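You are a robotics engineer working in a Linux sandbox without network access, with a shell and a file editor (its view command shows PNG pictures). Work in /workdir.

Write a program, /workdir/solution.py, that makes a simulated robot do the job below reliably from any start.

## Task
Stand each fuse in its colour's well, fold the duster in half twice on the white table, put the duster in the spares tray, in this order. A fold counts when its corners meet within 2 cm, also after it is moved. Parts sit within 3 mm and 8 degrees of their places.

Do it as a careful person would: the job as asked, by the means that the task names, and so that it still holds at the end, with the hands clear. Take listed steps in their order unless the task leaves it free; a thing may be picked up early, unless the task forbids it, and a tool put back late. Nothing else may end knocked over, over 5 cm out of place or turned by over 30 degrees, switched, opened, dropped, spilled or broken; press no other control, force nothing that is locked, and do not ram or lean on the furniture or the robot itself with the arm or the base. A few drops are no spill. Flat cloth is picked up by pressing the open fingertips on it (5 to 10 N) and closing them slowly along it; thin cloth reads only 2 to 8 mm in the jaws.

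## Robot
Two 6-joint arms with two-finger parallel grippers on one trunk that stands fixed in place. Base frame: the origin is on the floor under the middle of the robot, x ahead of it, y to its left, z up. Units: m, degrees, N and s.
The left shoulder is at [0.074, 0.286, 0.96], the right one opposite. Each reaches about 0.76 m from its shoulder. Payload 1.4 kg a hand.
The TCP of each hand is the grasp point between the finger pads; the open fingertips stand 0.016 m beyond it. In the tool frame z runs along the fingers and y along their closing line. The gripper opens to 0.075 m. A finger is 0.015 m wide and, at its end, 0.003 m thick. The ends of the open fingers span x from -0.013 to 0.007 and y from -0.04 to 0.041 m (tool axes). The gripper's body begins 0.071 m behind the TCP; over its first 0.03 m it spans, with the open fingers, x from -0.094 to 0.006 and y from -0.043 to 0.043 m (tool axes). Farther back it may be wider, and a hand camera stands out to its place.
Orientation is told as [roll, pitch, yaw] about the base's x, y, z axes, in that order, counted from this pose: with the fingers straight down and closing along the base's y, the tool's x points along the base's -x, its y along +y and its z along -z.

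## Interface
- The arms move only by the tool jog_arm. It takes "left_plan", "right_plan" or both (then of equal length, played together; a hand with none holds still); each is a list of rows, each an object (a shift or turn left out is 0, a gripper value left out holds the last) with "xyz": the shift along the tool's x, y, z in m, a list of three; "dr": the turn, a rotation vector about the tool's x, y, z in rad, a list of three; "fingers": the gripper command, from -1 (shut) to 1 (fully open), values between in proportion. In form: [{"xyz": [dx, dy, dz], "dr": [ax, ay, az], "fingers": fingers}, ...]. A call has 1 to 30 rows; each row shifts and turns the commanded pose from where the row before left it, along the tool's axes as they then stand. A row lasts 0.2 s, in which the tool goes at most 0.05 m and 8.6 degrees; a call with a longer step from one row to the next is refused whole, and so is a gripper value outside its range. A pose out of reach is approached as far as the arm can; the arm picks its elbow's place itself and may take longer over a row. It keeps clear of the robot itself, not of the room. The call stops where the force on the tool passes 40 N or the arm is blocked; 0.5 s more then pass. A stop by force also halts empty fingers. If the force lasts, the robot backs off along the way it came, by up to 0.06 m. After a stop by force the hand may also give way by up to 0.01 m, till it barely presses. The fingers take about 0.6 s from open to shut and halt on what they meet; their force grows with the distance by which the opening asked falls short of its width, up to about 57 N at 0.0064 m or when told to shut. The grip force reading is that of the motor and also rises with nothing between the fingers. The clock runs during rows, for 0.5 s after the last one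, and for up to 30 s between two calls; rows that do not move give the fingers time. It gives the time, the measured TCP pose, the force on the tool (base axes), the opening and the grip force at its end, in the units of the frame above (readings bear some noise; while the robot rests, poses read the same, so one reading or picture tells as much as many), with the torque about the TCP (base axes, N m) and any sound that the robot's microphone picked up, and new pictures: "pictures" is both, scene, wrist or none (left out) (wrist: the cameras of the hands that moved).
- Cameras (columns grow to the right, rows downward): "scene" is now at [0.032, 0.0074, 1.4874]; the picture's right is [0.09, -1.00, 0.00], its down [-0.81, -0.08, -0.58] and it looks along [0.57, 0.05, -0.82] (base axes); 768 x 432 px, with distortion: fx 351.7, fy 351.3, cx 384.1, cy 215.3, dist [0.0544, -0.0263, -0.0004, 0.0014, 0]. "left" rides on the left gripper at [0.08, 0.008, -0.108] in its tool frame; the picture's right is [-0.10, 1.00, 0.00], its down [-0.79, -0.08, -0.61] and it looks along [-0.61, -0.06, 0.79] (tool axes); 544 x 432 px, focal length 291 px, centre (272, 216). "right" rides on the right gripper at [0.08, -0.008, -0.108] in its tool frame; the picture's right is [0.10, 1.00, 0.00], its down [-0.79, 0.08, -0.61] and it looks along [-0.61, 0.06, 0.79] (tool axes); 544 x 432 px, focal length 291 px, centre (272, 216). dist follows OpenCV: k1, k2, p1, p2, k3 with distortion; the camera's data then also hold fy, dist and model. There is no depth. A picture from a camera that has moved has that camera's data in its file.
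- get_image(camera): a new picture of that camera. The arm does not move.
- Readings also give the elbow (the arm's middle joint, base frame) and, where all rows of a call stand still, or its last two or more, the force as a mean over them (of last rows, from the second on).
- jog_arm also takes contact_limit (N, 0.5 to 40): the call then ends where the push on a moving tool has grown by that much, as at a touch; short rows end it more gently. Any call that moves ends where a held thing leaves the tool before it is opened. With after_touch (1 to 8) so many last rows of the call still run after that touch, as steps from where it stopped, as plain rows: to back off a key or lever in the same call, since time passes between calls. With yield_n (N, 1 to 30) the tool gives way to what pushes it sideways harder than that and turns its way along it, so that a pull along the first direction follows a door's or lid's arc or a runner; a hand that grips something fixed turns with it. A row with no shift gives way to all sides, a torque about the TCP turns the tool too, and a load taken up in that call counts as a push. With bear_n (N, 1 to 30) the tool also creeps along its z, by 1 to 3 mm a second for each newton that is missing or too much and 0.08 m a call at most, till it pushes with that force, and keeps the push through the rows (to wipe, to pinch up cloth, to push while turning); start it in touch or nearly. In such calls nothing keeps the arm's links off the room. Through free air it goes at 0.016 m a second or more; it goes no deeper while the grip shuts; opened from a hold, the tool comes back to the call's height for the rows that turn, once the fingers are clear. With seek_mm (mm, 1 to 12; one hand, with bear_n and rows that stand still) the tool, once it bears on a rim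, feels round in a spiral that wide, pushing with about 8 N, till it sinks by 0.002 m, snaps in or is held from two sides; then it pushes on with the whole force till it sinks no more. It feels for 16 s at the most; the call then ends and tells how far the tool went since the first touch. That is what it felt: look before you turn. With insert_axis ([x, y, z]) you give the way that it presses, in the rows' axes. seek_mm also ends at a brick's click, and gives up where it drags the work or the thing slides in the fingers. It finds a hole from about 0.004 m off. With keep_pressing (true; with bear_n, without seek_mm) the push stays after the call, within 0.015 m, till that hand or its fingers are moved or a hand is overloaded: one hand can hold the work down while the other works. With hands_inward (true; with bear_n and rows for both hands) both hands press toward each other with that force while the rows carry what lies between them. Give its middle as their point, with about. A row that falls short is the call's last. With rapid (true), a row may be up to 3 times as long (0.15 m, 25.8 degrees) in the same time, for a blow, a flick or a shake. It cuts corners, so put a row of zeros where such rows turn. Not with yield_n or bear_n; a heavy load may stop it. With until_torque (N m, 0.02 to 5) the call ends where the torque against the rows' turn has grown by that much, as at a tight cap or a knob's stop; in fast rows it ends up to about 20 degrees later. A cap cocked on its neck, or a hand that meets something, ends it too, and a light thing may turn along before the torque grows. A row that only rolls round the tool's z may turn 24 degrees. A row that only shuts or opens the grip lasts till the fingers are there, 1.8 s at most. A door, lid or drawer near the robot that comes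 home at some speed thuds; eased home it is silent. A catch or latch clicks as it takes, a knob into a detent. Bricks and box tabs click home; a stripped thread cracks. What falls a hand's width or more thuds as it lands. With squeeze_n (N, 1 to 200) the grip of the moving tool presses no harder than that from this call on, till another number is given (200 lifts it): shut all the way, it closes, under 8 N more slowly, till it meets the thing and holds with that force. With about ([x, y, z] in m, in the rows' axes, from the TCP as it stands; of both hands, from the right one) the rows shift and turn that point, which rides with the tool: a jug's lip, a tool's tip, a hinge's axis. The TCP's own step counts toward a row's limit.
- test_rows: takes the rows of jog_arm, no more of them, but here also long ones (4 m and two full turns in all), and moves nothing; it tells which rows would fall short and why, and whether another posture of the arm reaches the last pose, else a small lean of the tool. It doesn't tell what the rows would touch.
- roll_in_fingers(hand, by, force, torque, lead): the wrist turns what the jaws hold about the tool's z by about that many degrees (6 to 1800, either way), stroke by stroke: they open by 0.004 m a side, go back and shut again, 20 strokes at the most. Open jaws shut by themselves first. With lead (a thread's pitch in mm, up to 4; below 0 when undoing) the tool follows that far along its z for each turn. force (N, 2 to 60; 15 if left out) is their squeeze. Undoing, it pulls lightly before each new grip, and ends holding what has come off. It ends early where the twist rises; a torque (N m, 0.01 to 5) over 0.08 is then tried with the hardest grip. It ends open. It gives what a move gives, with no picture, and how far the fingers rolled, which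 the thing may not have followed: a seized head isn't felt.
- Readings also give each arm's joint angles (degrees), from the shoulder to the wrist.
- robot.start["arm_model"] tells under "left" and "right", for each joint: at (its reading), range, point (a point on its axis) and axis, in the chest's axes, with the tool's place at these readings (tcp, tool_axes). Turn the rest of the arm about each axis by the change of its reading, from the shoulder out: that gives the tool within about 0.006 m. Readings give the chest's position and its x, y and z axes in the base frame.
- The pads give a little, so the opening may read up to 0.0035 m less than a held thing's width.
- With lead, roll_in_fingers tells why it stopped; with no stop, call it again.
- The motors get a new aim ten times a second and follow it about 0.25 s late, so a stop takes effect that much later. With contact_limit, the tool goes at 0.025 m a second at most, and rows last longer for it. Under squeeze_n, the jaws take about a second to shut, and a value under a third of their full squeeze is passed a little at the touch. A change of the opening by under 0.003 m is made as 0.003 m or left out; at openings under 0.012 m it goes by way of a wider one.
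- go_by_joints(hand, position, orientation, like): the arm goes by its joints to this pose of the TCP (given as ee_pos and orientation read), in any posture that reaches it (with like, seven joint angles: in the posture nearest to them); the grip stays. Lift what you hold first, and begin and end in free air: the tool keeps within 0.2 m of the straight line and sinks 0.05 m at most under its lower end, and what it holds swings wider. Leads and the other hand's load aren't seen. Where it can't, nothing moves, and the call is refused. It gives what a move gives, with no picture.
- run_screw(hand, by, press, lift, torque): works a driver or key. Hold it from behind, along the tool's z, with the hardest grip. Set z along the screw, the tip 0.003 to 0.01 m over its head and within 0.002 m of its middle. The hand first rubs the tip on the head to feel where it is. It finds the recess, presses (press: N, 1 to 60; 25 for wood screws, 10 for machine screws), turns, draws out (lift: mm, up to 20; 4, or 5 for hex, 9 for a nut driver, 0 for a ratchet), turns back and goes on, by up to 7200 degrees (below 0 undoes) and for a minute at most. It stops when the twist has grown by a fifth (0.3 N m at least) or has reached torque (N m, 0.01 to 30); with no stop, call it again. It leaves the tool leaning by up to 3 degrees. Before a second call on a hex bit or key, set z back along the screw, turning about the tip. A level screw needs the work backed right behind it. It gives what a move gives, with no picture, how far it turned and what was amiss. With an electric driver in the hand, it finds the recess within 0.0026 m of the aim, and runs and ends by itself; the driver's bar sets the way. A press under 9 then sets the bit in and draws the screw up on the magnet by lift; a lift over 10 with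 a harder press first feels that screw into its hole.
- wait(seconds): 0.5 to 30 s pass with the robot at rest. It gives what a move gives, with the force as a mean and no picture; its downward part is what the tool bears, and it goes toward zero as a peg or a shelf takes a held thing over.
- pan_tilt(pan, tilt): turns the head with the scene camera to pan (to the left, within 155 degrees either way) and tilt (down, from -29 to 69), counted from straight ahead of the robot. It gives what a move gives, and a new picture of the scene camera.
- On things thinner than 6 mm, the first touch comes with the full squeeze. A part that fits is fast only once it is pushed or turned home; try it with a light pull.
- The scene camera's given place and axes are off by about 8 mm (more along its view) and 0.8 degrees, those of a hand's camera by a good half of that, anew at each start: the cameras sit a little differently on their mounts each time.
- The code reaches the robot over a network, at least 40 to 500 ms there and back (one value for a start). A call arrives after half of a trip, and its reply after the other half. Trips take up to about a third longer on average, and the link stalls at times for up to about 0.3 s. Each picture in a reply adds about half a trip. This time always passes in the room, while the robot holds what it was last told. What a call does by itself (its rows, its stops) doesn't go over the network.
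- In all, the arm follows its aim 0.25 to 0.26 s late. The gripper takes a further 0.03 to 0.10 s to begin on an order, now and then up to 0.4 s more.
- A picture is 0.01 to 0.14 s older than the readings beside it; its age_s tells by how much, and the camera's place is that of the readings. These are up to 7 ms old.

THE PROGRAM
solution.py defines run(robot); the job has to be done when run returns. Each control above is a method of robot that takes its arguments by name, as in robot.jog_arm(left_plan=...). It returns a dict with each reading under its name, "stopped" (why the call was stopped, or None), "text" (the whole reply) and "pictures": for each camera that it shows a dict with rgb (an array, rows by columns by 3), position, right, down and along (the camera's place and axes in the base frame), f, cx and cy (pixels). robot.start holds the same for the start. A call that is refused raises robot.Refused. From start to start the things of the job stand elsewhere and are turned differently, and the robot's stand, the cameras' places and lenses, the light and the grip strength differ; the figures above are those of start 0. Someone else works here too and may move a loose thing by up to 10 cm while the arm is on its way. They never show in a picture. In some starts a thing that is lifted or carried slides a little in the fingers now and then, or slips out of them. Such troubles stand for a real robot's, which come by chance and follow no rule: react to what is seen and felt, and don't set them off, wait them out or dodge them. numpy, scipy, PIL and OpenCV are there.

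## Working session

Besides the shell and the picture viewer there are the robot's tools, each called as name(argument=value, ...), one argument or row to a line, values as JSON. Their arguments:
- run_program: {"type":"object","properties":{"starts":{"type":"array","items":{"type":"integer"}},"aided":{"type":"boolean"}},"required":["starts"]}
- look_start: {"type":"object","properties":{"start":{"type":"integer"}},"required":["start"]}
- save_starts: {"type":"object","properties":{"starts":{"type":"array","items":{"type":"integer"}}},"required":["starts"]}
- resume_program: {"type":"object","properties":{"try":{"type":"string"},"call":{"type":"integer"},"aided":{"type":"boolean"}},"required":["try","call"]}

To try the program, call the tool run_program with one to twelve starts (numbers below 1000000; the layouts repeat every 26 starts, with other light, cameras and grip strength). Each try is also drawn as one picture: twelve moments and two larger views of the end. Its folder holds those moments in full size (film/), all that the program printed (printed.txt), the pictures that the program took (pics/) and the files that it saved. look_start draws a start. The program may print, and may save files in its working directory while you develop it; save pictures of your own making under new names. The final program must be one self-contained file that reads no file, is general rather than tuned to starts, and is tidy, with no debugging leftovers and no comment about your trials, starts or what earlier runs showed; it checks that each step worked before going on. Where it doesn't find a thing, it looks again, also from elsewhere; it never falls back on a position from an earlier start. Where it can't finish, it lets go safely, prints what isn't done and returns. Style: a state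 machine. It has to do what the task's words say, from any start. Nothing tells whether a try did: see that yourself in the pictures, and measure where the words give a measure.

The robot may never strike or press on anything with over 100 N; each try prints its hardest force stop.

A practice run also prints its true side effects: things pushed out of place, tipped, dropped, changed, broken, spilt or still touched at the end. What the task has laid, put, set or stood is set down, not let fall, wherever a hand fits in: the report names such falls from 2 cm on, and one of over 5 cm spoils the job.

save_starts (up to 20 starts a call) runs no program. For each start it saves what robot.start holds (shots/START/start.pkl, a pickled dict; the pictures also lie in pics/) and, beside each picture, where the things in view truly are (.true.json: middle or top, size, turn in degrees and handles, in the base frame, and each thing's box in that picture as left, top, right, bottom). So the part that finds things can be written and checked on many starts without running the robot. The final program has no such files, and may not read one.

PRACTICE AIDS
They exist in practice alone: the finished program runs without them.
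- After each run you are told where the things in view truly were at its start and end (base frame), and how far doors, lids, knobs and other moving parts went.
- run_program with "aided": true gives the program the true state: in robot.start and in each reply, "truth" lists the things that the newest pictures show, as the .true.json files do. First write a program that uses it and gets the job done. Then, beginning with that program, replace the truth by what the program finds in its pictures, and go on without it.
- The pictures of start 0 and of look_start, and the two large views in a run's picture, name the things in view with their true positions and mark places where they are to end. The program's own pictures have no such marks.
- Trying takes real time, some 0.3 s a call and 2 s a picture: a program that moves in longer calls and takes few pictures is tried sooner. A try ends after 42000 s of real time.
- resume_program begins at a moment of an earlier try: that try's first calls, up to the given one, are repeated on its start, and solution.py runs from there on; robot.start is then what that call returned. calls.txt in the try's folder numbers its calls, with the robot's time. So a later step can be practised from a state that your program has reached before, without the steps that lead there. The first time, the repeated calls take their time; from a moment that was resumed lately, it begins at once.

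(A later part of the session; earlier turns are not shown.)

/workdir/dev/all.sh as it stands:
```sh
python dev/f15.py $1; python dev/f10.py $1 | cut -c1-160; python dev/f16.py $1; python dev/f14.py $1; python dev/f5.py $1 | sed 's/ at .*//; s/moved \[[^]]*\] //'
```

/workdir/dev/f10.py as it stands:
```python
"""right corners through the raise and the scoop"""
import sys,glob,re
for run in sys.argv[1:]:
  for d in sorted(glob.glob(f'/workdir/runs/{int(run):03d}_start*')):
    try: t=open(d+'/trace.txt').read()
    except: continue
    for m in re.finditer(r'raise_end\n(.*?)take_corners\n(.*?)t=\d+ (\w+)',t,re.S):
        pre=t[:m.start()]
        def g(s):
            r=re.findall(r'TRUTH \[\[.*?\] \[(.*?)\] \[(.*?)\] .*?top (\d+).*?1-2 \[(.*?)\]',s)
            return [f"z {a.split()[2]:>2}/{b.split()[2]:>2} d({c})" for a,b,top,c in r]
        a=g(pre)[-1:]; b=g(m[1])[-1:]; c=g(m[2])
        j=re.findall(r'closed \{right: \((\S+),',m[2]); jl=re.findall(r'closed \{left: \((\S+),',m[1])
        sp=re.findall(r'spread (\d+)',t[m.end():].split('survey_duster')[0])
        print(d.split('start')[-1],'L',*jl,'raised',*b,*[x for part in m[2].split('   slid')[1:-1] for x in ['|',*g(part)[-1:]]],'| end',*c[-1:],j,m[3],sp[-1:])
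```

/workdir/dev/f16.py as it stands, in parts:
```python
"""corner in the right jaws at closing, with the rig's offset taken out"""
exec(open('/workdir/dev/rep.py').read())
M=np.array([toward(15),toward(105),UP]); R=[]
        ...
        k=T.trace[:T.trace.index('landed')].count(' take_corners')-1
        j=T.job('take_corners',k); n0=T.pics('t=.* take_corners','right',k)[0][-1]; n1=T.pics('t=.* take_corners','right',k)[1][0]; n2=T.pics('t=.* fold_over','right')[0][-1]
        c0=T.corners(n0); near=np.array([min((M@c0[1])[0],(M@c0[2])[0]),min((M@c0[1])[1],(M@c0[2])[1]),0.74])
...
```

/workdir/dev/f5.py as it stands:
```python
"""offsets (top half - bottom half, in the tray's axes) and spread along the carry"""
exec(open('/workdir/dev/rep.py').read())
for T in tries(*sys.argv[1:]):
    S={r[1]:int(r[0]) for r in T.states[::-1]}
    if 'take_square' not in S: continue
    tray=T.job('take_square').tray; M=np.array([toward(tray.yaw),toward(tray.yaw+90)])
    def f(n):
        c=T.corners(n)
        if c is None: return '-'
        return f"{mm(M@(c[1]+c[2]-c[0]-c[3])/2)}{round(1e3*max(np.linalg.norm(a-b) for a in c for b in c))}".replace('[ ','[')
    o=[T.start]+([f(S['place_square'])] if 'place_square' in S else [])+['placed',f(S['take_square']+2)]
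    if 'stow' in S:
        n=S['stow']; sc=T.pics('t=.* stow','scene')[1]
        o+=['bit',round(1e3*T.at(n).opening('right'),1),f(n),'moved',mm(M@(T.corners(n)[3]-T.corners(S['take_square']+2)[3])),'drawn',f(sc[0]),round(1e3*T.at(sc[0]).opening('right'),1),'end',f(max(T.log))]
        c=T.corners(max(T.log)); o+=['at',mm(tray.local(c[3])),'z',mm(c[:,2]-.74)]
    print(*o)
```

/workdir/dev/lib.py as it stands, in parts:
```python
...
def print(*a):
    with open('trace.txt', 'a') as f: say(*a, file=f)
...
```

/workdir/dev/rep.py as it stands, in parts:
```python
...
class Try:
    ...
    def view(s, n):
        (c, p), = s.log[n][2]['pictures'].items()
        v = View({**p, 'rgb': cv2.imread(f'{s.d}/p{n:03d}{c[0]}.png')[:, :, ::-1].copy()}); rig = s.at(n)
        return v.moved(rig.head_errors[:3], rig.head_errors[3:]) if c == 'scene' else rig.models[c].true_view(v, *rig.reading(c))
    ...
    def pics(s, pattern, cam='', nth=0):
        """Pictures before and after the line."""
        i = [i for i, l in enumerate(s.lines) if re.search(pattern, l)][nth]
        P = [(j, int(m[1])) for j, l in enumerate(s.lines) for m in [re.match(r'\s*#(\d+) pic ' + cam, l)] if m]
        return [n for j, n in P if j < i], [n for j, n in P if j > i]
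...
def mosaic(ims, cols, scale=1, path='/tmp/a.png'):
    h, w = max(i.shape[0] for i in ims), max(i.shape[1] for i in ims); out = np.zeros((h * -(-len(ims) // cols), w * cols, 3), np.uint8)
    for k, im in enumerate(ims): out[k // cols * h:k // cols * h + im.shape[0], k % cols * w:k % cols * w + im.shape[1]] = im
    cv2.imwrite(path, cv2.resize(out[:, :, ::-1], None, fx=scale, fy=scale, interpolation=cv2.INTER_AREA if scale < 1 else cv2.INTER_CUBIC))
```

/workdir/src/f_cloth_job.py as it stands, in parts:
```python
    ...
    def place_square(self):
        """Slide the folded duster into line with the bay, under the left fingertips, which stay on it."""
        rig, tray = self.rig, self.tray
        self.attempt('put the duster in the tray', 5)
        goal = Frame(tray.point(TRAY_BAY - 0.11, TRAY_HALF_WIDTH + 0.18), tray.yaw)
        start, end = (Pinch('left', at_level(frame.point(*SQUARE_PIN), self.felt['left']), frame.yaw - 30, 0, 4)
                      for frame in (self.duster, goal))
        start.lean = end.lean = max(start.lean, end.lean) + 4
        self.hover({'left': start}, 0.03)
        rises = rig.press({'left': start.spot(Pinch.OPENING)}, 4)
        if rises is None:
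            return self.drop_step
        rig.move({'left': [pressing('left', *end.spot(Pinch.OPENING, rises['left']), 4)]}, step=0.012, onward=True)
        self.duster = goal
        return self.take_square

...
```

run_program(
  starts=[807,809,810,811,812,814,841,843,844,846,850,851],
  aided=true,
)

```text
start 807: the program ran to its end; ended at 363 s after 176 calls; force stops 0; side effects: none; picture: runs/074_start807/film.png
truly, at the start (base frame, m): green spare fuse middle [0.306, -0.33, 0.769], turned -76.0 degrees; red spare fuse middle [0.301, -0.127, 0.769], turned -52.0 degrees; blue spare fuse middle [0.342, -0.467, 0.769], turned -68.0 degrees; yellow spare fuse middle [0.304, -0.233, 0.769], turned -93.0 degrees; white spare fuse middle [0.323, -0.42, 0.769], turned -92.0 degrees; duster middle [0.469, 0.184, 0.762], its own corners [[0.407, 0.269, 0.741], [0.392, 0.139, 0.768], [0.453, 0.082, 0.741], [0.573, 0.306, 0.741]], 29% lying open; white table top [0.533, -0.021, 0.74], turned -81.0 degrees; spares tray top [0.574, -0.318, 0.744], turned -81.0 degrees; spares tray middle [0.544, -0.323, 0.755], turned -81.0 degrees
truly, at the end (base frame, m): green spare fuse middle [0.306, -0.33, 0.769], turned -76.0 degrees; red spare fuse middle [0.301, -0.127, 0.769], turned -52.0 degrees; blue spare fuse middle [0.342, -0.467, 0.769], turned -68.0 degrees; yellow spare fuse middle [0.304, -0.233, 0.769], turned -93.0 degrees; white spare fuse middle [0.323, -0.42, 0.769], turned -92.0 degrees; duster middle [0.574, -0.325, 0.75], its own corners [[0.488, -0.253, 0.747], [0.493, -0.251, 0.748], [0.497, -0.221, 0.747], [0.489, -0.254, 0.745]], 27% lying open; white table top [0.533, -0.021, 0.74], turned -81.0 degrees;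 spares tray top [0.574, -0.318, 0.744], turned -81.0 degrees; spares tray middle [0.544, -0.323, 0.755], turned -81.0 degrees
The job is done.

start 809: the program ran to its end; ended at 378 s after 176 calls; force stops 0; side effects: none; picture: runs/074_start809/film.png
truly, at the start (base frame, m): green spare fuse middle [0.298, -0.284, 0.769], turned -94.0 degrees; red spare fuse middle [0.269, -0.168, 0.769], turned -86.0 degrees; blue spare fuse middle [0.311, -0.423, 0.769], turned -100.0 degrees; yellow spare fuse middle [0.285, -0.218, 0.769], turned -92.0 degrees; white spare fuse middle [0.3, -0.333, 0.769], turned -75.0 degrees; duster middle [0.479, 0.199, 0.762], its own corners [[0.423, 0.288, 0.741], [0.398, 0.16, 0.768], [0.455, 0.098, 0.741], [0.591, 0.313, 0.741]], 29% lying open; white table top [0.527, -0.01, 0.74], turned -86.0 degrees; spares tray top [0.545, -0.309, 0.744], turned -86.0 degrees; spares tray middle [0.515, -0.312, 0.755], turned -86.0 degrees
truly, at the end (base frame, m): green spare fuse middle [0.298, -0.284, 0.769], turned -94.0 degrees; red spare fuse middle [0.269, -0.168, 0.769], turned -86.0 degrees; blue spare fuse middle [0.311, -0.423, 0.769], turned -100.0 degrees; yellow spare fuse middle [0.285, -0.218, 0.769], turned -92.0 degrees; white spare fuse middle [0.3, -0.333, 0.769], turned -75.0 degrees; duster middle [0.543, -0.326, 0.749], its own corners [[0.455, -0.256, 0.747], [0.446, -0.233, 0.745], [0.443, -0.242, 0.749], [0.457, -0.257, 0.745]], 27% lying open; white table top [0.527, -0.01, 0.74], turned -86.0 degrees; spares tray top [0.545, -0.309, 0.744], turned -86.0 degrees; spares tray middle [0.515, -0.312, 0.755], turned -86.0 degrees
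The job is done.

start 810: the program ran to its end; ended at 445 s after 196 calls; force stops 0; side effects: none; picture: runs/074_start810/film.png
truly, at the start (base frame, m): green spare fuse middle [0.323, -0.283, 0.769], turned -110.0 degrees; red spare fuse middle [0.284, -0.19, 0.769], turned -66.0 degrees; blue spare fuse middle [0.373, -0.461, 0.769], turned -56.0 degrees; yellow spare fuse middle [0.292, -0.111, 0.769], turned -104.0 degrees; white spare fuse middle [0.33, -0.337, 0.769], turned -80.0 degrees; duster middle [0.428, 0.215, 0.762], its own corners [[0.36, 0.296, 0.741], [0.353, 0.166, 0.768], [0.418, 0.112, 0.741], [0.524, 0.343, 0.741]], 29% lying open; white table top [0.504, 0.014, 0.74], turned -78.0 degrees; spares tray top [0.563, -0.28, 0.744], turned -78.0 degrees; spares tray middle [0.532, -0.286, 0.755], turned -78.0 degrees
truly, at the end (base frame, m): green spare fuse middle [0.323, -0.283, 0.769], turned -110.0 degrees; red spare fuse middle [0.284, -0.19, 0.769], turned -66.0 degrees; blue spare fuse middle [0.373, -0.461, 0.769], turned -56.0 degrees; yellow spare fuse middle [0.292, -0.111, 0.769], turned -104.0 degrees; white spare fuse middle [0.33, -0.337, 0.769], turned -80.0 degrees; duster middle [0.562, -0.293, 0.75], its own corners [[0.474, -0.213, 0.746], [0.471, -0.203, 0.746], [0.472, -0.205, 0.749], [0.483, -0.209, 0.745]], 25% lying open; white table top [0.504, 0.014, 0.74], turned -78.0 degrees; spares tray top [0.563, -0.28, 0.744], turned -78.0 degrees; spares tray middle [0.532, -0.286, 0.755], turned -78.0 degrees
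The job is done.

start 811: the program ran to its end; ended at 313 s after 172 calls; force stops 0; side effects: none; picture: runs/074_start811/film.png
truly, at the start (base frame, m): green spare fuse middle [0.278, -0.343, 0.769], turned -86.0 degrees; red spare fuse middle [0.401, -0.155, 0.769], turned -119.0 degrees; blue spare fuse middle [0.302, -0.462, 0.769], turned -82.0 degrees; yellow spare fuse middle [0.286, -0.249, 0.769], turned -69.0 degrees; white spare fuse middle [0.277, -0.414, 0.769], turned -82.0 degrees; duster middle [0.454, 0.16, 0.762], its own corners [[0.396, 0.248, 0.741], [0.374, 0.119, 0.768], [0.433, 0.059, 0.741], [0.563, 0.277, 0.741]], 29% lying open; white table top [0.508, -0.048, 0.74], turned -84.0 degrees; spares tray top [0.534, -0.346, 0.744], turned -84.0 degrees; spares tray middle [0.503, -0.35, 0.755], turned -84.0 degrees
truly, at the end (base frame, m): green spare fuse middle [0.278, -0.343, 0.769], turned -86.0 degrees; red spare fuse middle [0.401, -0.155, 0.769], turned -119.0 degrees; blue spare fuse middle [0.302, -0.462, 0.769], turned -82.0 degrees; yellow spare fuse middle [0.286, -0.249, 0.769], turned -69.0 degrees; white spare fuse middle [0.277, -0.414, 0.769], turned -82.0 degrees; duster middle [0.53, -0.351, 0.749], its own corners [[0.438, -0.266, 0.747], [0.447, -0.263, 0.748], [0.446, -0.264, 0.75], [0.439, -0.268, 0.745]], 26% lying open; white table top [0.508, -0.048, 0.74], turned -84.0 degrees; spares tray top [0.534, -0.346, 0.744], turned -84.0 degrees; spares tray middle [0.503, -0.35, 0.755], turned -84.0 degrees
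The job is done.

start 812: the program ran to its end; ended at 319 s after 178 calls; force stops 0; side effects: none; picture: runs/074_start812/film.png
truly, at the start (base frame, m): green spare fuse middle [0.244, -0.33, 0.769], turned -75.0 degrees; red spare fuse middle [0.279, -0.18, 0.769], turned -113.0 degrees; blue spare fuse middle [0.249, -0.452, 0.769], turned -67.0 degrees; yellow spare fuse middle [0.251, -0.22, 0.769], turned -80.0 degrees; white spare fuse middle [0.25, -0.405, 0.769], turned -85.0 degrees; duster middle [0.451, 0.155, 0.762], its own corners [[0.396, 0.244, 0.741], [0.37, 0.117, 0.768], [0.426, 0.054, 0.741], [0.565, 0.267, 0.741]], 29% lying open; white table top [0.497, -0.055, 0.74], turned -86.0 degrees; spares tray top [0.511, -0.355, 0.744], turned -86.0 degrees; spares tray middle [0.48, -0.357, 0.755], turned -86.0 degrees
truly, at the end (base frame, m): green spare fuse middle [0.244, -0.33, 0.769], turned -75.0 degrees; red spare fuse middle [0.279, -0.18, 0.769], turned -113.0 degrees; blue spare fuse middle [0.249, -0.452, 0.769], turned -67.0 degrees; yellow spare fuse middle [0.251, -0.22, 0.769], turned -80.0 degrees; white spare fuse middle [0.25, -0.405, 0.769], turned -85.0 degrees; duster middle [0.504, -0.357, 0.748], its own corners [[0.417, -0.272, 0.747], [0.418, -0.267, 0.748], [0.414, -0.274, 0.753], [0.416, -0.271, 0.745]], 26% lying open; white table top [0.497, -0.055, 0.74], turned -86.0 degrees; spares tray top [0.511, -0.355, 0.744], turned -86.0 degrees; spares tray middle [0.48, -0.357, 0.755], turned -86.0 degrees
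The job is done.

start 814: the program ran to its end; ended at 325 s after 176 calls; force stops 0; side effects: kit cloth is still touched; picture: runs/074_start814/film.png
truly, at the start (base frame, m): green spare fuse middle [0.317, -0.218, 0.769], turned -60.0 degrees; red spare fuse middle [0.285, -0.092, 0.769], turned -85.0 degrees; blue spare fuse middle [0.364, -0.336, 0.769], turned -61.0 degrees; yellow spare fuse middle [0.292, -0.138, 0.769], turned -83.0 degrees; white spare fuse middle [0.337, -0.283, 0.769], turned -91.0 degrees; duster middle [0.402, 0.316, 0.762], its own corners [[0.329, 0.391, 0.741], [0.331, 0.261, 0.768], [0.4, 0.212, 0.741], [0.488, 0.45, 0.741]], 29% lying open; white table top [0.493, 0.121, 0.74], turned -74.0 degrees; spares tray top [0.575, -0.167, 0.744], turned -74.0 degrees; spares tray middle [0.545, -0.176, 0.755], turned -74.0 degrees
truly, at the end (base frame, m): green spare fuse middle [0.317, -0.218, 0.769], turned -60.0 degrees; red spare fuse middle [0.285, -0.092, 0.769], turned -85.0 degrees; blue spare fuse middle [0.364, -0.336, 0.769], turned -61.0 degrees; yellow spare fuse middle [0.292, -0.138, 0.769], turned -83.0 degrees; white spare fuse middle [0.337, -0.283, 0.769], turned -91.0 degrees; duster middle [0.456, 0.206, 0.745], its own corners [[0.343, 0.264, 0.741], [0.351, 0.273, 0.744], [0.352, 0.253, 0.749], [0.36, 0.275, 0.741]], 26% lying open; white table top [0.493, 0.121, 0.74], turned -74.0 degrees; spares tray top [0.575, -0.167, 0.744], turned -74.0 degrees; spares tray middle [0.545, -0.176, 0.755], turned -74.0 degrees
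Not done: stand the fuses in their wells; fold the duster twice; put the duster in the tray

start 841: the program ran to its end; ended at 397 s after 172 calls; force stops 0; side effects: none; picture: runs/074_start841/film.png
truly, at the start (base frame, m): green spare fuse middle [0.271, -0.331, 0.769], turned -81.0 degrees; red spare fuse middle [0.283, -0.128, 0.769], turned -116.0 degrees; blue spare fuse middle [0.303, -0.453, 0.769], turned -103.0 degrees; yellow spare fuse middle [0.26, -0.198, 0.769], turned -113.0 degrees; white spare fuse middle [0.3, -0.408, 0.769], turned -74.0 degrees; duster middle [0.437, 0.182, 0.762], its own corners [[0.376, 0.267, 0.741], [0.359, 0.138, 0.768], [0.42, 0.08, 0.741], [0.542, 0.303, 0.741]], 29% lying open; white table top [0.5, -0.024, 0.74], turned -82.0 degrees; spares tray top [0.538, -0.321, 0.744], turned -82.0 degrees; spares tray middle [0.507, -0.326, 0.755], turned -82.0 degrees
truly, at the end (base frame, m): green spare fuse middle [0.271, -0.331, 0.769], turned -81.0 degrees; red spare fuse middle [0.283, -0.128, 0.769], turned -116.0 degrees; blue spare fuse middle [0.303, -0.453, 0.769], turned -103.0 degrees; yellow spare fuse middle [0.26, -0.198, 0.769], turned -113.0 degrees; white spare fuse middle [0.3, -0.408, 0.769], turned -74.0 degrees; duster middle [0.531, -0.325, 0.749], its own corners [[0.434, -0.251, 0.748], [0.437, -0.245, 0.749], [0.436, -0.25, 0.753], [0.433, -0.251, 0.746]], 26% lying open; white table top [0.5, -0.024, 0.74], turned -82.0 degrees; spares tray top [0.538, -0.321, 0.744], turned -82.0 degrees; spares tray middle [0.507, -0.326, 0.755], turned -82.0 degrees
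The job is done.

start 843: the program ran to its end; ended at 369 s after 197 calls; force stops 0; side effects: none; picture: runs/074_start843/film.png
truly, at the start (base frame, m): green spare fuse middle [0.34, -0.308, 0.769], turned -90.0 degrees; red spare fuse middle [0.375, -0.114, 0.769], turned -90.0 degrees; blue spare fuse middle [0.396, -0.472, 0.769], turned -76.0 degrees; yellow spare fuse middle [0.33, -0.229, 0.769], turned -88.0 degrees; white spare fuse middle [0.348, -0.383, 0.769], turned -77.0 degrees; duster middle [0.446, 0.207, 0.762], its own corners [[0.376, 0.285, 0.741], [0.373, 0.155, 0.768], [0.44, 0.104, 0.741], [0.538, 0.338, 0.741]], 29% lying open; white table top [0.529, 0.009, 0.74], turned -76.0 degrees; spares tray top [0.597, -0.283, 0.744], turned -76.0 degrees; spares tray middle [0.567, -0.291, 0.755], turned -76.0 degrees
truly, at the end (base frame, m): green spare fuse middle [0.34, -0.308, 0.769], turned -90.0 degrees; red spare fuse middle [0.375, -0.114, 0.769], turned -90.0 degrees; blue spare fuse middle [0.396, -0.472, 0.769], turned -76.0 degrees; yellow spare fuse middle [0.33, -0.229, 0.769], turned -88.0 degrees; white spare fuse middle [0.348, -0.383, 0.769], turned -77.0 degrees; duster middle [0.595, -0.296, 0.749], its own corners [[0.513, -0.207, 0.746], [0.514, -0.203, 0.748], [0.514, -0.207, 0.75], [0.514, -0.207, 0.745]], 25% lying open; white table top [0.529, 0.009, 0.74], turned -76.0 degrees; spares tray top [0.597, -0.283, 0.744], turned -76.0 degrees; spares tray middle [0.567, -0.291, 0.755], turned -76.0 degrees
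The job is done.

start 844: the program ran to its end; ended at 334 s after 190 calls; force stops 0; side effects: none; picture: runs/074_start844/film.png
truly, at the start (base frame, m): green spare fuse middle [0.278, -0.248, 0.769], turned -93.0 degrees; red spare fuse middle [0.289, -0.133, 0.769], turned -97.0 degrees; blue spare fuse middle [0.327, -0.425, 0.769], turned -71.0 degrees; yellow spare fuse middle [0.294, -0.201, 0.769], turned -89.0 degrees; white spare fuse middle [0.289, -0.311, 0.769], turned -88.0 degrees; duster middle [0.431, 0.251, 0.762], its own corners [[0.367, 0.334, 0.741], [0.355, 0.205, 0.768], [0.417, 0.148, 0.741], [0.533, 0.374, 0.741]], 29% lying open; white table top [0.499, 0.047, 0.74], turned -80.0 degrees; spares tray top [0.545, -0.249, 0.744], turned -80.0 degrees; spares tray middle [0.514, -0.254, 0.755], turned -80.0 degrees
truly, at the end (base frame, m): green spare fuse middle [0.278, -0.248, 0.769], turned -93.0 degrees; red spare fuse middle [0.289, -0.133, 0.769], turned -97.0 degrees; blue spare fuse middle [0.327, -0.425, 0.769], turned -71.0 degrees; yellow spare fuse middle [0.294, -0.201, 0.769], turned -89.0 degrees; white spare fuse middle [0.289, -0.311, 0.769], turned -88.0 degrees; duster middle [0.54, -0.266, 0.751], its own corners [[0.45, -0.201, 0.747], [0.441, -0.201, 0.746], [0.434, -0.19, 0.75], [0.454, -0.201, 0.745]], 26% lying open; white table top [0.499, 0.047, 0.74], turned -80.0 degrees; spares tray top [0.545, -0.249, 0.744], turned -80.0 degrees; spares tray middle [0.514, -0.254, 0.755], turned -80.0 degrees
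The job is done.

start 846: the program ran to its end; ended at 361 s after 174 calls; force stops 0; side effects: none; picture: runs/074_start846/film.png
truly, at the start (base frame, m): green spare fuse middle [0.334, -0.312, 0.769], turned -83.0 degrees; red spare fuse middle [0.346, -0.11, 0.769], turned -68.0 degrees; blue spare fuse middle [0.347, -0.473, 0.769], turned -62.0 degrees; yellow spare fuse middle [0.302, -0.183, 0.769], turned -58.0 degrees; white spare fuse middle [0.328, -0.248, 0.769], turned -64.0 degrees; duster middle [0.449, 0.201, 0.762], its own corners [[0.383, 0.283, 0.741], [0.373, 0.154, 0.768], [0.437, 0.098, 0.741], [0.548, 0.327, 0.741]], 29% lying open; white table top [0.521, -0.001, 0.74], turned -79.0 degrees; spares tray top [0.574, -0.296, 0.744], turned -79.0 degrees; spares tray middle [0.543, -0.302, 0.755], turned -79.0 degrees
truly, at the end (base frame, m): green spare fuse middle [0.334, -0.312, 0.769], turned -83.0 degrees; red spare fuse middle [0.346, -0.11, 0.769], turned -68.0 degrees; blue spare fuse middle [0.347, -0.473, 0.769], turned -62.0 degrees; yellow spare fuse middle [0.302, -0.183, 0.769], turned -58.0 degrees; white spare fuse middle [0.328, -0.248, 0.769], turned -64.0 degrees; duster middle [0.568, -0.305, 0.749], its own corners [[0.484, -0.222, 0.747], [0.477, -0.219, 0.748], [0.478, -0.219, 0.752], [0.48, -0.223, 0.745]], 25% lying open; white table top [0.521, -0.001, 0.74], turned -79.0 degrees; spares tray top [0.574, -0.296, 0.744], turned -79.0 degrees; spares tray middle [0.543, -0.302, 0.755], turned -79.0 degrees
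The job is done.

start 850: the program ran to its end; ended at 334 s after 177 calls; force stops 0; side effects: none; picture: runs/074_start850/film.png
truly, at the start (base frame, m): green spare fuse middle [0.299, -0.283, 0.769], turned -80.0 degrees; red spare fuse middle [0.252, -0.119, 0.769], turned -88.0 degrees; blue spare fuse middle [0.326, -0.393, 0.769], turned -78.0 degrees; yellow spare fuse middle [0.278, -0.201, 0.769], turned -99.0 degrees; white spare fuse middle [0.311, -0.342, 0.769], turned -83.0 degrees; duster middle [0.422, 0.238, 0.762], its own corners [[0.356, 0.319, 0.741], [0.347, 0.189, 0.768], [0.411, 0.135, 0.741], [0.52, 0.364, 0.741]], 29% lying open; white table top [0.496, 0.036, 0.74], turned -79.0 degrees; spares tray top [0.551, -0.259, 0.744], turned -79.0 degrees; spares tray middle [0.521, -0.265, 0.755], turned -79.0 degrees
truly, at the end (base frame, m): green spare fuse middle [0.299, -0.283, 0.769], turned -80.0 degrees; red spare fuse middle [0.252, -0.119, 0.769], turned -88.0 degrees; blue spare fuse middle [0.326, -0.393, 0.769], turned -78.0 degrees; yellow spare fuse middle [0.278, -0.201, 0.769], turned -99.0 degrees; white spare fuse middle [0.311, -0.342, 0.769], turned -83.0 degrees; duster middle [0.546, -0.265, 0.749], its own corners [[0.45, -0.191, 0.746], [0.448, -0.187, 0.748], [0.447, -0.192, 0.75], [0.449, -0.194, 0.745]], 25% lying open; white table top [0.496, 0.036, 0.74], turned -79.0 degrees; spares tray top [0.551, -0.259, 0.744], turned -79.0 degrees; spares tray middle [0.521, -0.265, 0.755], turned -79.0 degrees
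The job is done.

start 851: the program ran to its end; ended at 340 s after 169 calls; force stops 0; side effects: none; picture: runs/074_start851/film.png
truly, at the start (base frame, m): green spare fuse middle [0.291, -0.306, 0.769], turned -87.0 degrees; red spare fuse middle [0.353, -0.138, 0.769], turned -96.0 degrees; blue spare fuse middle [0.422, -0.507, 0.769], turned -84.0 degrees; yellow spare fuse middle [0.283, -0.181, 0.769], turned -100.0 degrees; white spare fuse middle [0.318, -0.396, 0.769], turned -75.0 degrees; duster middle [0.466, 0.178, 0.762], its own corners [[0.407, 0.265, 0.741], [0.388, 0.136, 0.768], [0.448, 0.077, 0.741], [0.573, 0.297, 0.741]], 29% lying open; white table top [0.525, -0.028, 0.74], turned -83.0 degrees; spares tray top [0.558, -0.326, 0.744], turned -83.0 degrees; spares tray middle [0.527, -0.33, 0.755], turned -83.0 degrees
truly, at the end (base frame, m): green spare fuse middle [0.291, -0.306, 0.769], turned -87.0 degrees; red spare fuse middle [0.353, -0.138, 0.769], turned -96.0 degrees; blue spare fuse middle [0.422, -0.507, 0.769], turned -84.0 degrees; yellow spare fuse middle [0.283, -0.181, 0.769], turned -100.0 degrees; white spare fuse middle [0.318, -0.396, 0.769], turned -75.0 degrees; duster middle [0.431, 0.277, 0.742], its own corners [[0.316, 0.436, 0.749], [0.417, 0.082, 0.749], [0.381, 0.067, 0.741], [0.286, 0.423, 0.748]], 56% lying open; white table top [0.525, -0.028, 0.74], turned -83.0 degrees; spares tray top [0.558, -0.326, 0.744], turned -83.0 degrees; spares tray middle [0.527, -0.33, 0.755], turned -83.0 degrees
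Not done: stand the fuses in their wells; fold the duster twice; put the duster in the tray
```

```bash
cd /workdir && sh dev/all.sh 074
```

```text
 0-3        | 1-2     |start k| widths L M R| close above| L tip-c3   | c0-tip      | R tip-c2    | c1-tip     | span top
-18  -8   4 |   3  -3 | 814 2 | 201 200 195 | 193 187 |  21 -18  20 |  -1  -1   2 |  21  10  24 |   3   0  13 | 344 19
-14  -5   7 |   2   4 | 810 2 | 193 195 188 | 194 183 |  24 -22  22 |   5  12  18 |  18  12  23 |  -1   5  13 | 339 20
 -5   4   3 |   2   8 | 807 0 | 190 192 192 | 178 187 |  39 -14  16 |  -3  11  18 |  25  17  26 |  -5   2  16 | 342 11
 -3   2   3 |   4   3 | 844 1 | 191 189 190 | 183 187 |  12 -15  20 |  27   9  18 |   3  14  20 |  19  -1  11 | 341 12
 -3   2   7 |   5   4 | 843 2 | 188 188 189 | 180 188 |  30 -24  21 |   5  17  19 |  16   8  23 |   6   8  12 | 341 13
 -3   3   9 |   3   5 | 811 0 | 187 187 186 | 177 185 |  16  -9  18 |  17   6  15 |  14  13  26 |   6  -2   6 | 347 10
 -3   5   5 |   2  10 | 809 0 | 188 188 188 | 179 185 |  28 -23   8 |   9  15  19 |  21  32  21 |   1  -4  16 | 323 12
  0   2   3 |   6   3 | 841 0 | 186 188 190 | 177 186 |  28 -20  12 |   4  12  18 |  10  11  20 |  10  -1  12 | 341 14
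  3  -4   5 |   5   4 | 812 0 | 187 188 189 | 177 184 |  22 -10  25 |  21   0  19 |  16  13  24 |   3  -3  13 | 350 15
  5   6   3 |   3   5 | 850 0 | 186 187 187 | 176 184 |   7 -14  18 |  32   7  24 |   7  11  21 |  12  -4  10 | 349 15
  6   9  19 |  -3  16 | 846 0 | 191 190 187 | 175 189 |   3  -9  17 |  31   7  26 |  15  23  18 |  12   1  24 | 333 20
 33   6   3 |  36   8 | 851 0 | 208 208 207 | 180 208 |  78  -7  23 |  -5   5  17 |  60  20  18 | -11  -3  15 | 344 15
807 L 7.3 raised z 11/ 1 d(11 9 10) | z 37/29 d(3 16 8) | z 42/38 d(11 13 4) | end z 33/36 d(9 6 -3) ['2.6'] fold_over ['23']
809 L 6.7 raised z 12/ 1 d(0 9 11) | z 19/ 1 d(-6 11 18) | z 34/24 d(12 -7 10) | end z 31/33 d(8 -5 -2) ['2.6'] fold_over ['17']
810 L 4.7 raised z 16/ 8 d(7 6 8) | z 28/19 d(4 8 9) | z 33/26 d(9 6 7) | end z 35/35 d(5 3 0) ['2.6'] fold_over ['19']
811 L 6.5 raised z  9/ 1 d(4 6 8) | z 27/19 d(1 9 8) | z 26/20 d(6 8 6) | end z 31/30 d(0 4 1) ['2.5'] fold_over ['16']
812 L 6.5 raised z  9/ 2 d(6 3 7) | z 23/14 d(1 3 9) | z 31/21 d(12 -12 10) | end z 31/31 d(4 -3 0) ['2.5'] fold_over ['15']
814 L 6.1 raised z  6/ 1 d(11 0 5) | z 24/ 1 d(-4 8 23) | z 30/19 d(18 -22 11) | end z 31/32 d(11 -13 -1) ['2.9'] fold_over ['26']
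841 L 7.6 raised z 17/ 8 d(6 7 9) | z 24/15 d(4 9 9) | z 30/25 d(9 6 5) | end z 32/33 d(3 5 -1) ['2.6'] fold_over ['7']
843 L 6.4 raised z 16/ 8 d(6 7 8) | z 37/29 d(4 10 8) | z 34/28 d(8 7 6) | end z 36/36 d(5 5 0) ['2.5'] fold_over ['6']
844 L 6.6 raised z 21/12 d(9 10 9) | z 31/24 d(7 12 7) | z 39/35 d(12 13 4) | end z 32/34 d(9 5 -2) ['2.4'] fold_over ['17']
846 L 6.5 raised z 17/10 d(-2 16 7) | z 25/25 d(-1 16 0) | z 28/32 d(2 9 -4) | end z 25/23 d(-2 10 2) ['2.5'] fold_over ['15']
850 L 4.6 raised z 11/ 1 d(3 6 10) | z 14/ 2 d(-1 7 12) | z 31/22 d(9 -10 9) | end z 27/27 d(4 -4 0) ['2.4'] fold_over ['9']
851 L 7.2 raised z 21/ 3 d(39 13 18) | z 31/14 d(36 16 17) | z 27/22 d(42 9 5) | end z 30/26 d(40 8 4) ['1.8'] drop_step ['374']
851 L 7.4 raised z 15/ 1 d(40 11 14) | z 31/ 9 d(35 20 22) | z 24/21 d(42 7 3) | end z 31/25 d(40 9 6) ['1.8'] drop_step ['375']
start | offset  | raised c2-flat| drawn| tip-flat    | c1-tip      | c2-tip      | fin     spread
  807 |  -1   0 |  31 -16   1 |  26 |  50  25  21 | -21 -25  12 | -30 -31  15 |   8  11  23
  809 |  -6  12 |  32 -10   1 |  26 |  52  23  19 | -25 -13  12 | -33  -8  14 |  -9   0  17
  810 |  -3   0 |  15  -5   9 |  19 |  46  26  23 | -26 -20  12 | -31 -23  12 |  -8  10  19
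  811 | -10   7 |  18  -6   1 |  17 |  42  23  18 | -23 -20  13 | -23 -24  12 |  11  -6  16
  812 |  -6   7 |  22  -8   2 |  20 |  48  22  15 | -28 -19  16 | -32 -16  16 |   2   5  15
  814 |   1   0 |  23  -5   1 |  21 |  46  24  23 | -16 -21   8 | -27  -8   9 |  -2  -7  26
  841 | -13   6 |  17  -5   8 |  21 |  49  26  19 | -28 -18  13 | -32 -23  14 |   3   2  7
  843 |  -8  -5 |  16  -5   8 |  20 |  49  25  26 | -26 -18  10 | -32 -23  10 |   0  -4  6
  844 | -17  11 |  21 -12  12 |  24 |  49  25  22 | -23 -19  10 | -31 -24  12 |  -9   3  17
  846 | -13  11 |  22  -6  10 |  22 |  47  23  13 | -23 -14  12 | -22 -23  10 |   0   9  15
  850 | -10  11 |  26  -9   1 |  21 |  45  24  16 | -24 -14  11 | -28 -10  11 |  -1   3  9
[ -8   5  22  -8   5  22  48  24  20 -24 -18  12 -29 -19  12   0   2  15]
[5 6 5 3 4 3 3 1 4 3 3 2 4 7 2 6 6 6]
start c | bot-stack | tip-bot    | inset  | top-tip | slid   | fin    | 0-3    | 1-2    | z spread
  843 0 |   3  -2 |  39 -40  23 |  33  31 | -53  59 | -13  22 |   0  -4 |  -4   1 |   0  -3 |  6  6
  841 0 |   6  -8 |  29 -29  10 |  30  17 | -30  34 |  -4   2 |   3   2 |   0   1 |   1   1 | 14  7
  846 0 |   7 -25 |  22 -19  13 |  31  11 | -28  27 |  -6  -1 |   0   9 |   6   4 |  -6  -3 |  8 15
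  811 0 |   3  -6 |  33 -30  24 |  18  13 | -22  26 |  -1   1 |  12  -5 |  -4   3 |  -3  -4 |  5 16
  844 0 |  11 -14 |  22 -24  20 |  28  12 | -39  42 |  -9  15 |  -9   3 |  -3   2 |   3 -14 |  6 17
  810 0 |  10   2 |  31 -40  21 |  33  20 | -40  53 |  -1   2 |  -8  10 | -16  -4 |   0   2 |  3 19
  807 0 | -10  -9 |  45 -34  23 |  30  27 | -41  44 |  -3   0 |   7  11 |  -2   1 |   0 -21 |  4 23
  850 1 |   2 -14 |  28 -23  19 |  28  -3 | -30  26 |  -2  -1 |  -1   3 |   0   3 |   2   7 |  8  9
  812 1 |   0  -8 |  34 -27  19 |  27   1 | -34  31 |  -2  -1 |   2   5 |   1  -4 |   3   5 | 15 15
  809 1 |  -1 -15 |  37 -24  23 |  32   1 | -56  39 | -10  15 |  -9   0 |  -3   4 |   2 -10 | 11 17
  814 1 |   2  -7 |  35 -37  23 |  30  17 | -47  44 |  -9  14 |  -2  -7 | -19  -7 |   5  20 | 10 26
mean [  4  -9  32 -31  19  29  19 -36  41  -5   6   1   4  -3   1  -1  -6   7  15]
sd   [ 6  8  8  7  5  5  7 10 12  4  8  7  6  6  2  3  8  3  6]
mean [  1 -11  34 -28  21  29   4 -42  35  -6   7  -2   0  -5  -1   3   6  11  17]
sd   [ 1  4  3  6  2  2  8 10  7  4  8  4  5  8  5  1 11  3  6]
807 [6 12]23 placed [3 15]28 bit 6.5 [3 15]28 drawn [7 12]29 6.5 end [9 17]34
809 [-9 -1]17 placed [-10   0]17 bit 10.0 [-9  4]20 drawn [-11  19]26 10.0 end [-10  20]26
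810 [-9 10]19 placed [-8 11]19 bit 3.4 [-8 10]19 drawn [-6  7]13 3.4 end [-6  8]13
811 [12 -4]16 placed [12 -4]15 bit 6.8 [11 -3]15 drawn [7 3]10 6.8 end [8 3]10
812 [1 5]15 placed [3 4]15 bit 4.0 [2 5]14 drawn [0 1]9 4.0 end [0 1]9
814 [-2 -7]26 placed [-2 -6]25
841 [3 3]7 placed [5 6]10 bit 6.3 [5 6]10 drawn [3 3]8 5.9 end [3 3]8
843 [0 -4]6 placed [1 2]6 bit 6.9 [1 2]6 drawn [0 0]5 6.7 end [1 2]5
844 [-9  2]17 placed [-10   3]17 bit 6.6 [-10   3]17 drawn [-14  11]25 4.8 end [-13   8]23
846 [0 9]15 placed [1 9]15 bit 6.5 [0 10]16 drawn [-4  3]9 6.3 end [-4  4]8
850 [-1  3]9 placed [-1  4]10 bit 6.4 [-1  4]10 drawn [-1  3]7 6.4 end [-1  3]8
```

```bash
cd /workdir && python - <<'E'
exec(open('/workdir/dev/rep.py').read())
ims=[]
for r,s in ((70,729),(73,760),(74,809),(74,844),(74,843),(74,810)):
    T=Try(r,s)
    P=T.pics('t=.* take_square','right')[1]; Q=T.pics('t=.* stow','right')
    print(s,re.findall(r'closed \{right: \((\S+),|by (\d+)',T.trace[T.trace.index('take_square'):]))
    for n in (P[0],P[1],P[2],Q[0][-1],Q[1][0]):
        im=T.view(n).rgb[::-1,::-1][90:400,90:480].copy(); cv2.putText(im,f'{s}:{n}',(2,14),0,0.5,(0,0,255),1); ims.append(im)
mosaic(ims,5,0.75)
E
```

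```text
729 [('', '60'), ('', '60'), ('8.8', ''), ('', '60'), ('8.4', ''), ('', '45')]
760 [('', '60'), ('', '60'), ('9.2', ''), ('', '60'), ('9.5', ''), ('', '60')]
809 [('', '60'), ('', '60'), ('10', ''), ('', '60'), ('10', ''), ('', '60')]
844 [('', '60'), ('', '60'), ('6.6', ''), ('', '60')]
843 [('', '60'), ('', '60'), ('6.9', ''), ('', '40')]
810 [('', '60'), ('', '60'), ('3.4', ''), ('', '50')]
```

View /tmp/a.png

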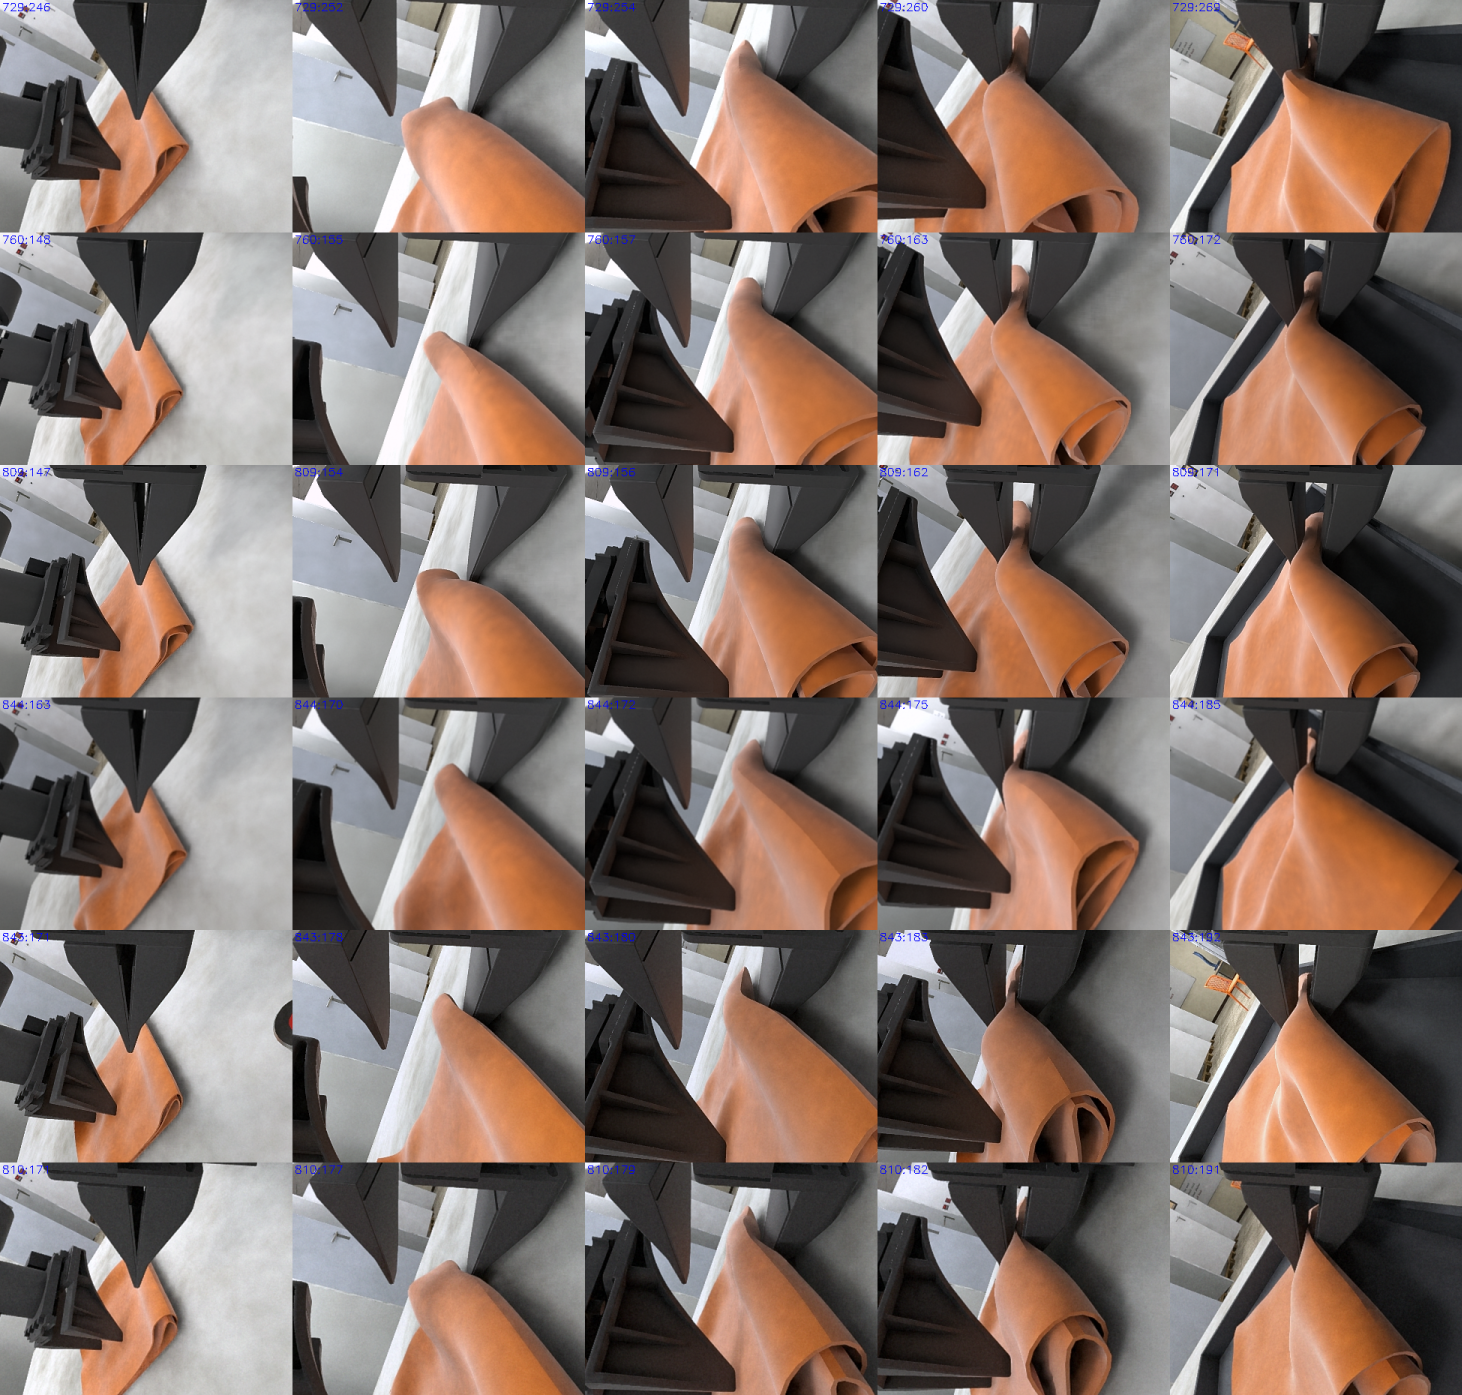

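```bash
cd /workdir && python - <<'E'
exec(open('/workdir/dev/rep.py').read())
ims=[]
for r,s in ((74,807),(73,757),(74,844),(74,809),(74,841)):
    T=Try(r,s)
    P=T.pics('t=.* fold_over','right')[0]; Q=T.pics('   alone','right'); L=T.pics('t=.* take_square','right')[1]
    for n in (P[-2],P[-1],Q[0][-2],Q[0][-1],Q[1][0]):
        im=T.view(n).rgb[::-1,::-1][120:400,110:440].copy(); cv2.putText(im,f'{s}:{n}',(2,14),0,0.5,(0,0,255),1); ims.append(im)
mosaic(ims,5,0.9)
E
sed -n '/   landed/,/survey_duster/p' runs/074_start807/trace.txt | grep TRUTH | sed 's/ top.*//';  sed -n '/^laid/,/place_strip/p' runs/074_start851/trace.txt | grep -v "pic\|arrive" | sed 's/ top.*//' | cut -c1-150; sed -n '/place_square/,$p' runs/074_start814/trace.txt | grep -v "pic" | sed 's/ top.*//' | cut -c1-170
```

```text
TRUTH [[391 92 5] [421 88 43] [415 94 51] [393 91 1]]
TRUTH [[391 92 5] [421 88 43] [414 94 51] [393 91 1]]
TRUTH [[391 92 3] [413 83 39] [407 102 48] [393 91 1]]
TRUTH [[389 91 3] [397 93 4] [392 113 1] [391 90 1]]
laid [0.3274 0.1777 0.7368] 0.9203 0.3735 0.005674
TRUTH [[441 338 136] [404 1 142] [296 -19 1] [309 348 7]]
TRUTH [[398 342 87] [360 0 86] [294 -19 1] [309 349 5]]
TRUTH [[398 342 87] [360 0 85] [293 -19 1] [309 349 6]]
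  corner left ([318.5 361.4 741.2], [-17 -1 0], 0, 0.4885)
  corner right ([305.9 -15.2 735.1], [-13 -8 0], 0, 0.8293)
TRUTH [[343 340 55] [320 -5 47] [269 -24 1] [270 343 2]]
TRUTH [[337 341 40] [316 -6 37] [268 -24 1] [269 343 1]]
TRUTH [[343 339 42] [314 -8 34] [265 -24 1] [269 343 2]]
   aimed {left: [347.3 334 764.5], right: [325.4 -5.3 758.6]} 
#73 t=160 check_crease
TRUTH [[342 339 42] [314 -8 34] [265 -24 1] [269 343 2]]
   crease left 0.18
   crease scene 0.2085
TRUTH [[303 348 9] [297 -17 15] [261 -24 1] [270 343 7]]
TRUTH [[303 348 9] [297 -17 15] [261 -24 1] [270 343 6]]
#77 t=164 survey_duster
survey [0.2819 -0.0153 0.7368] -0.9793 size 0.2073 0.3866 1.002
#80 t=172 place_strip
#168 t=306 place_square
   arrive {left: [-3.9328 0.3626 -3.8251]} ([-0.3 -0.4 -0.1])
   arrive {left: [-0.351 0.0637 -0.0765]} ([-0.1 -0.1 0.1])
TRUTH [[376 165 2] [384 174 4] [384 153 9] [393 176 1]]
   pressed {left: ([-4.3 1.9 1.5], 7.8)}
TRUTH [[343 264 1] [351 273 4] [352 253 9] [360 275 1]]
#174 t=320 take_square
   by 60
TRUTH [[343 264 1] [351 274 4] [352 253 9] [360 275 1]]
TRUTH [[343 264 1] [351 273 4] [352 253 9] [360 275 1]]
  corner right None
#176 t=325 drop_step
```

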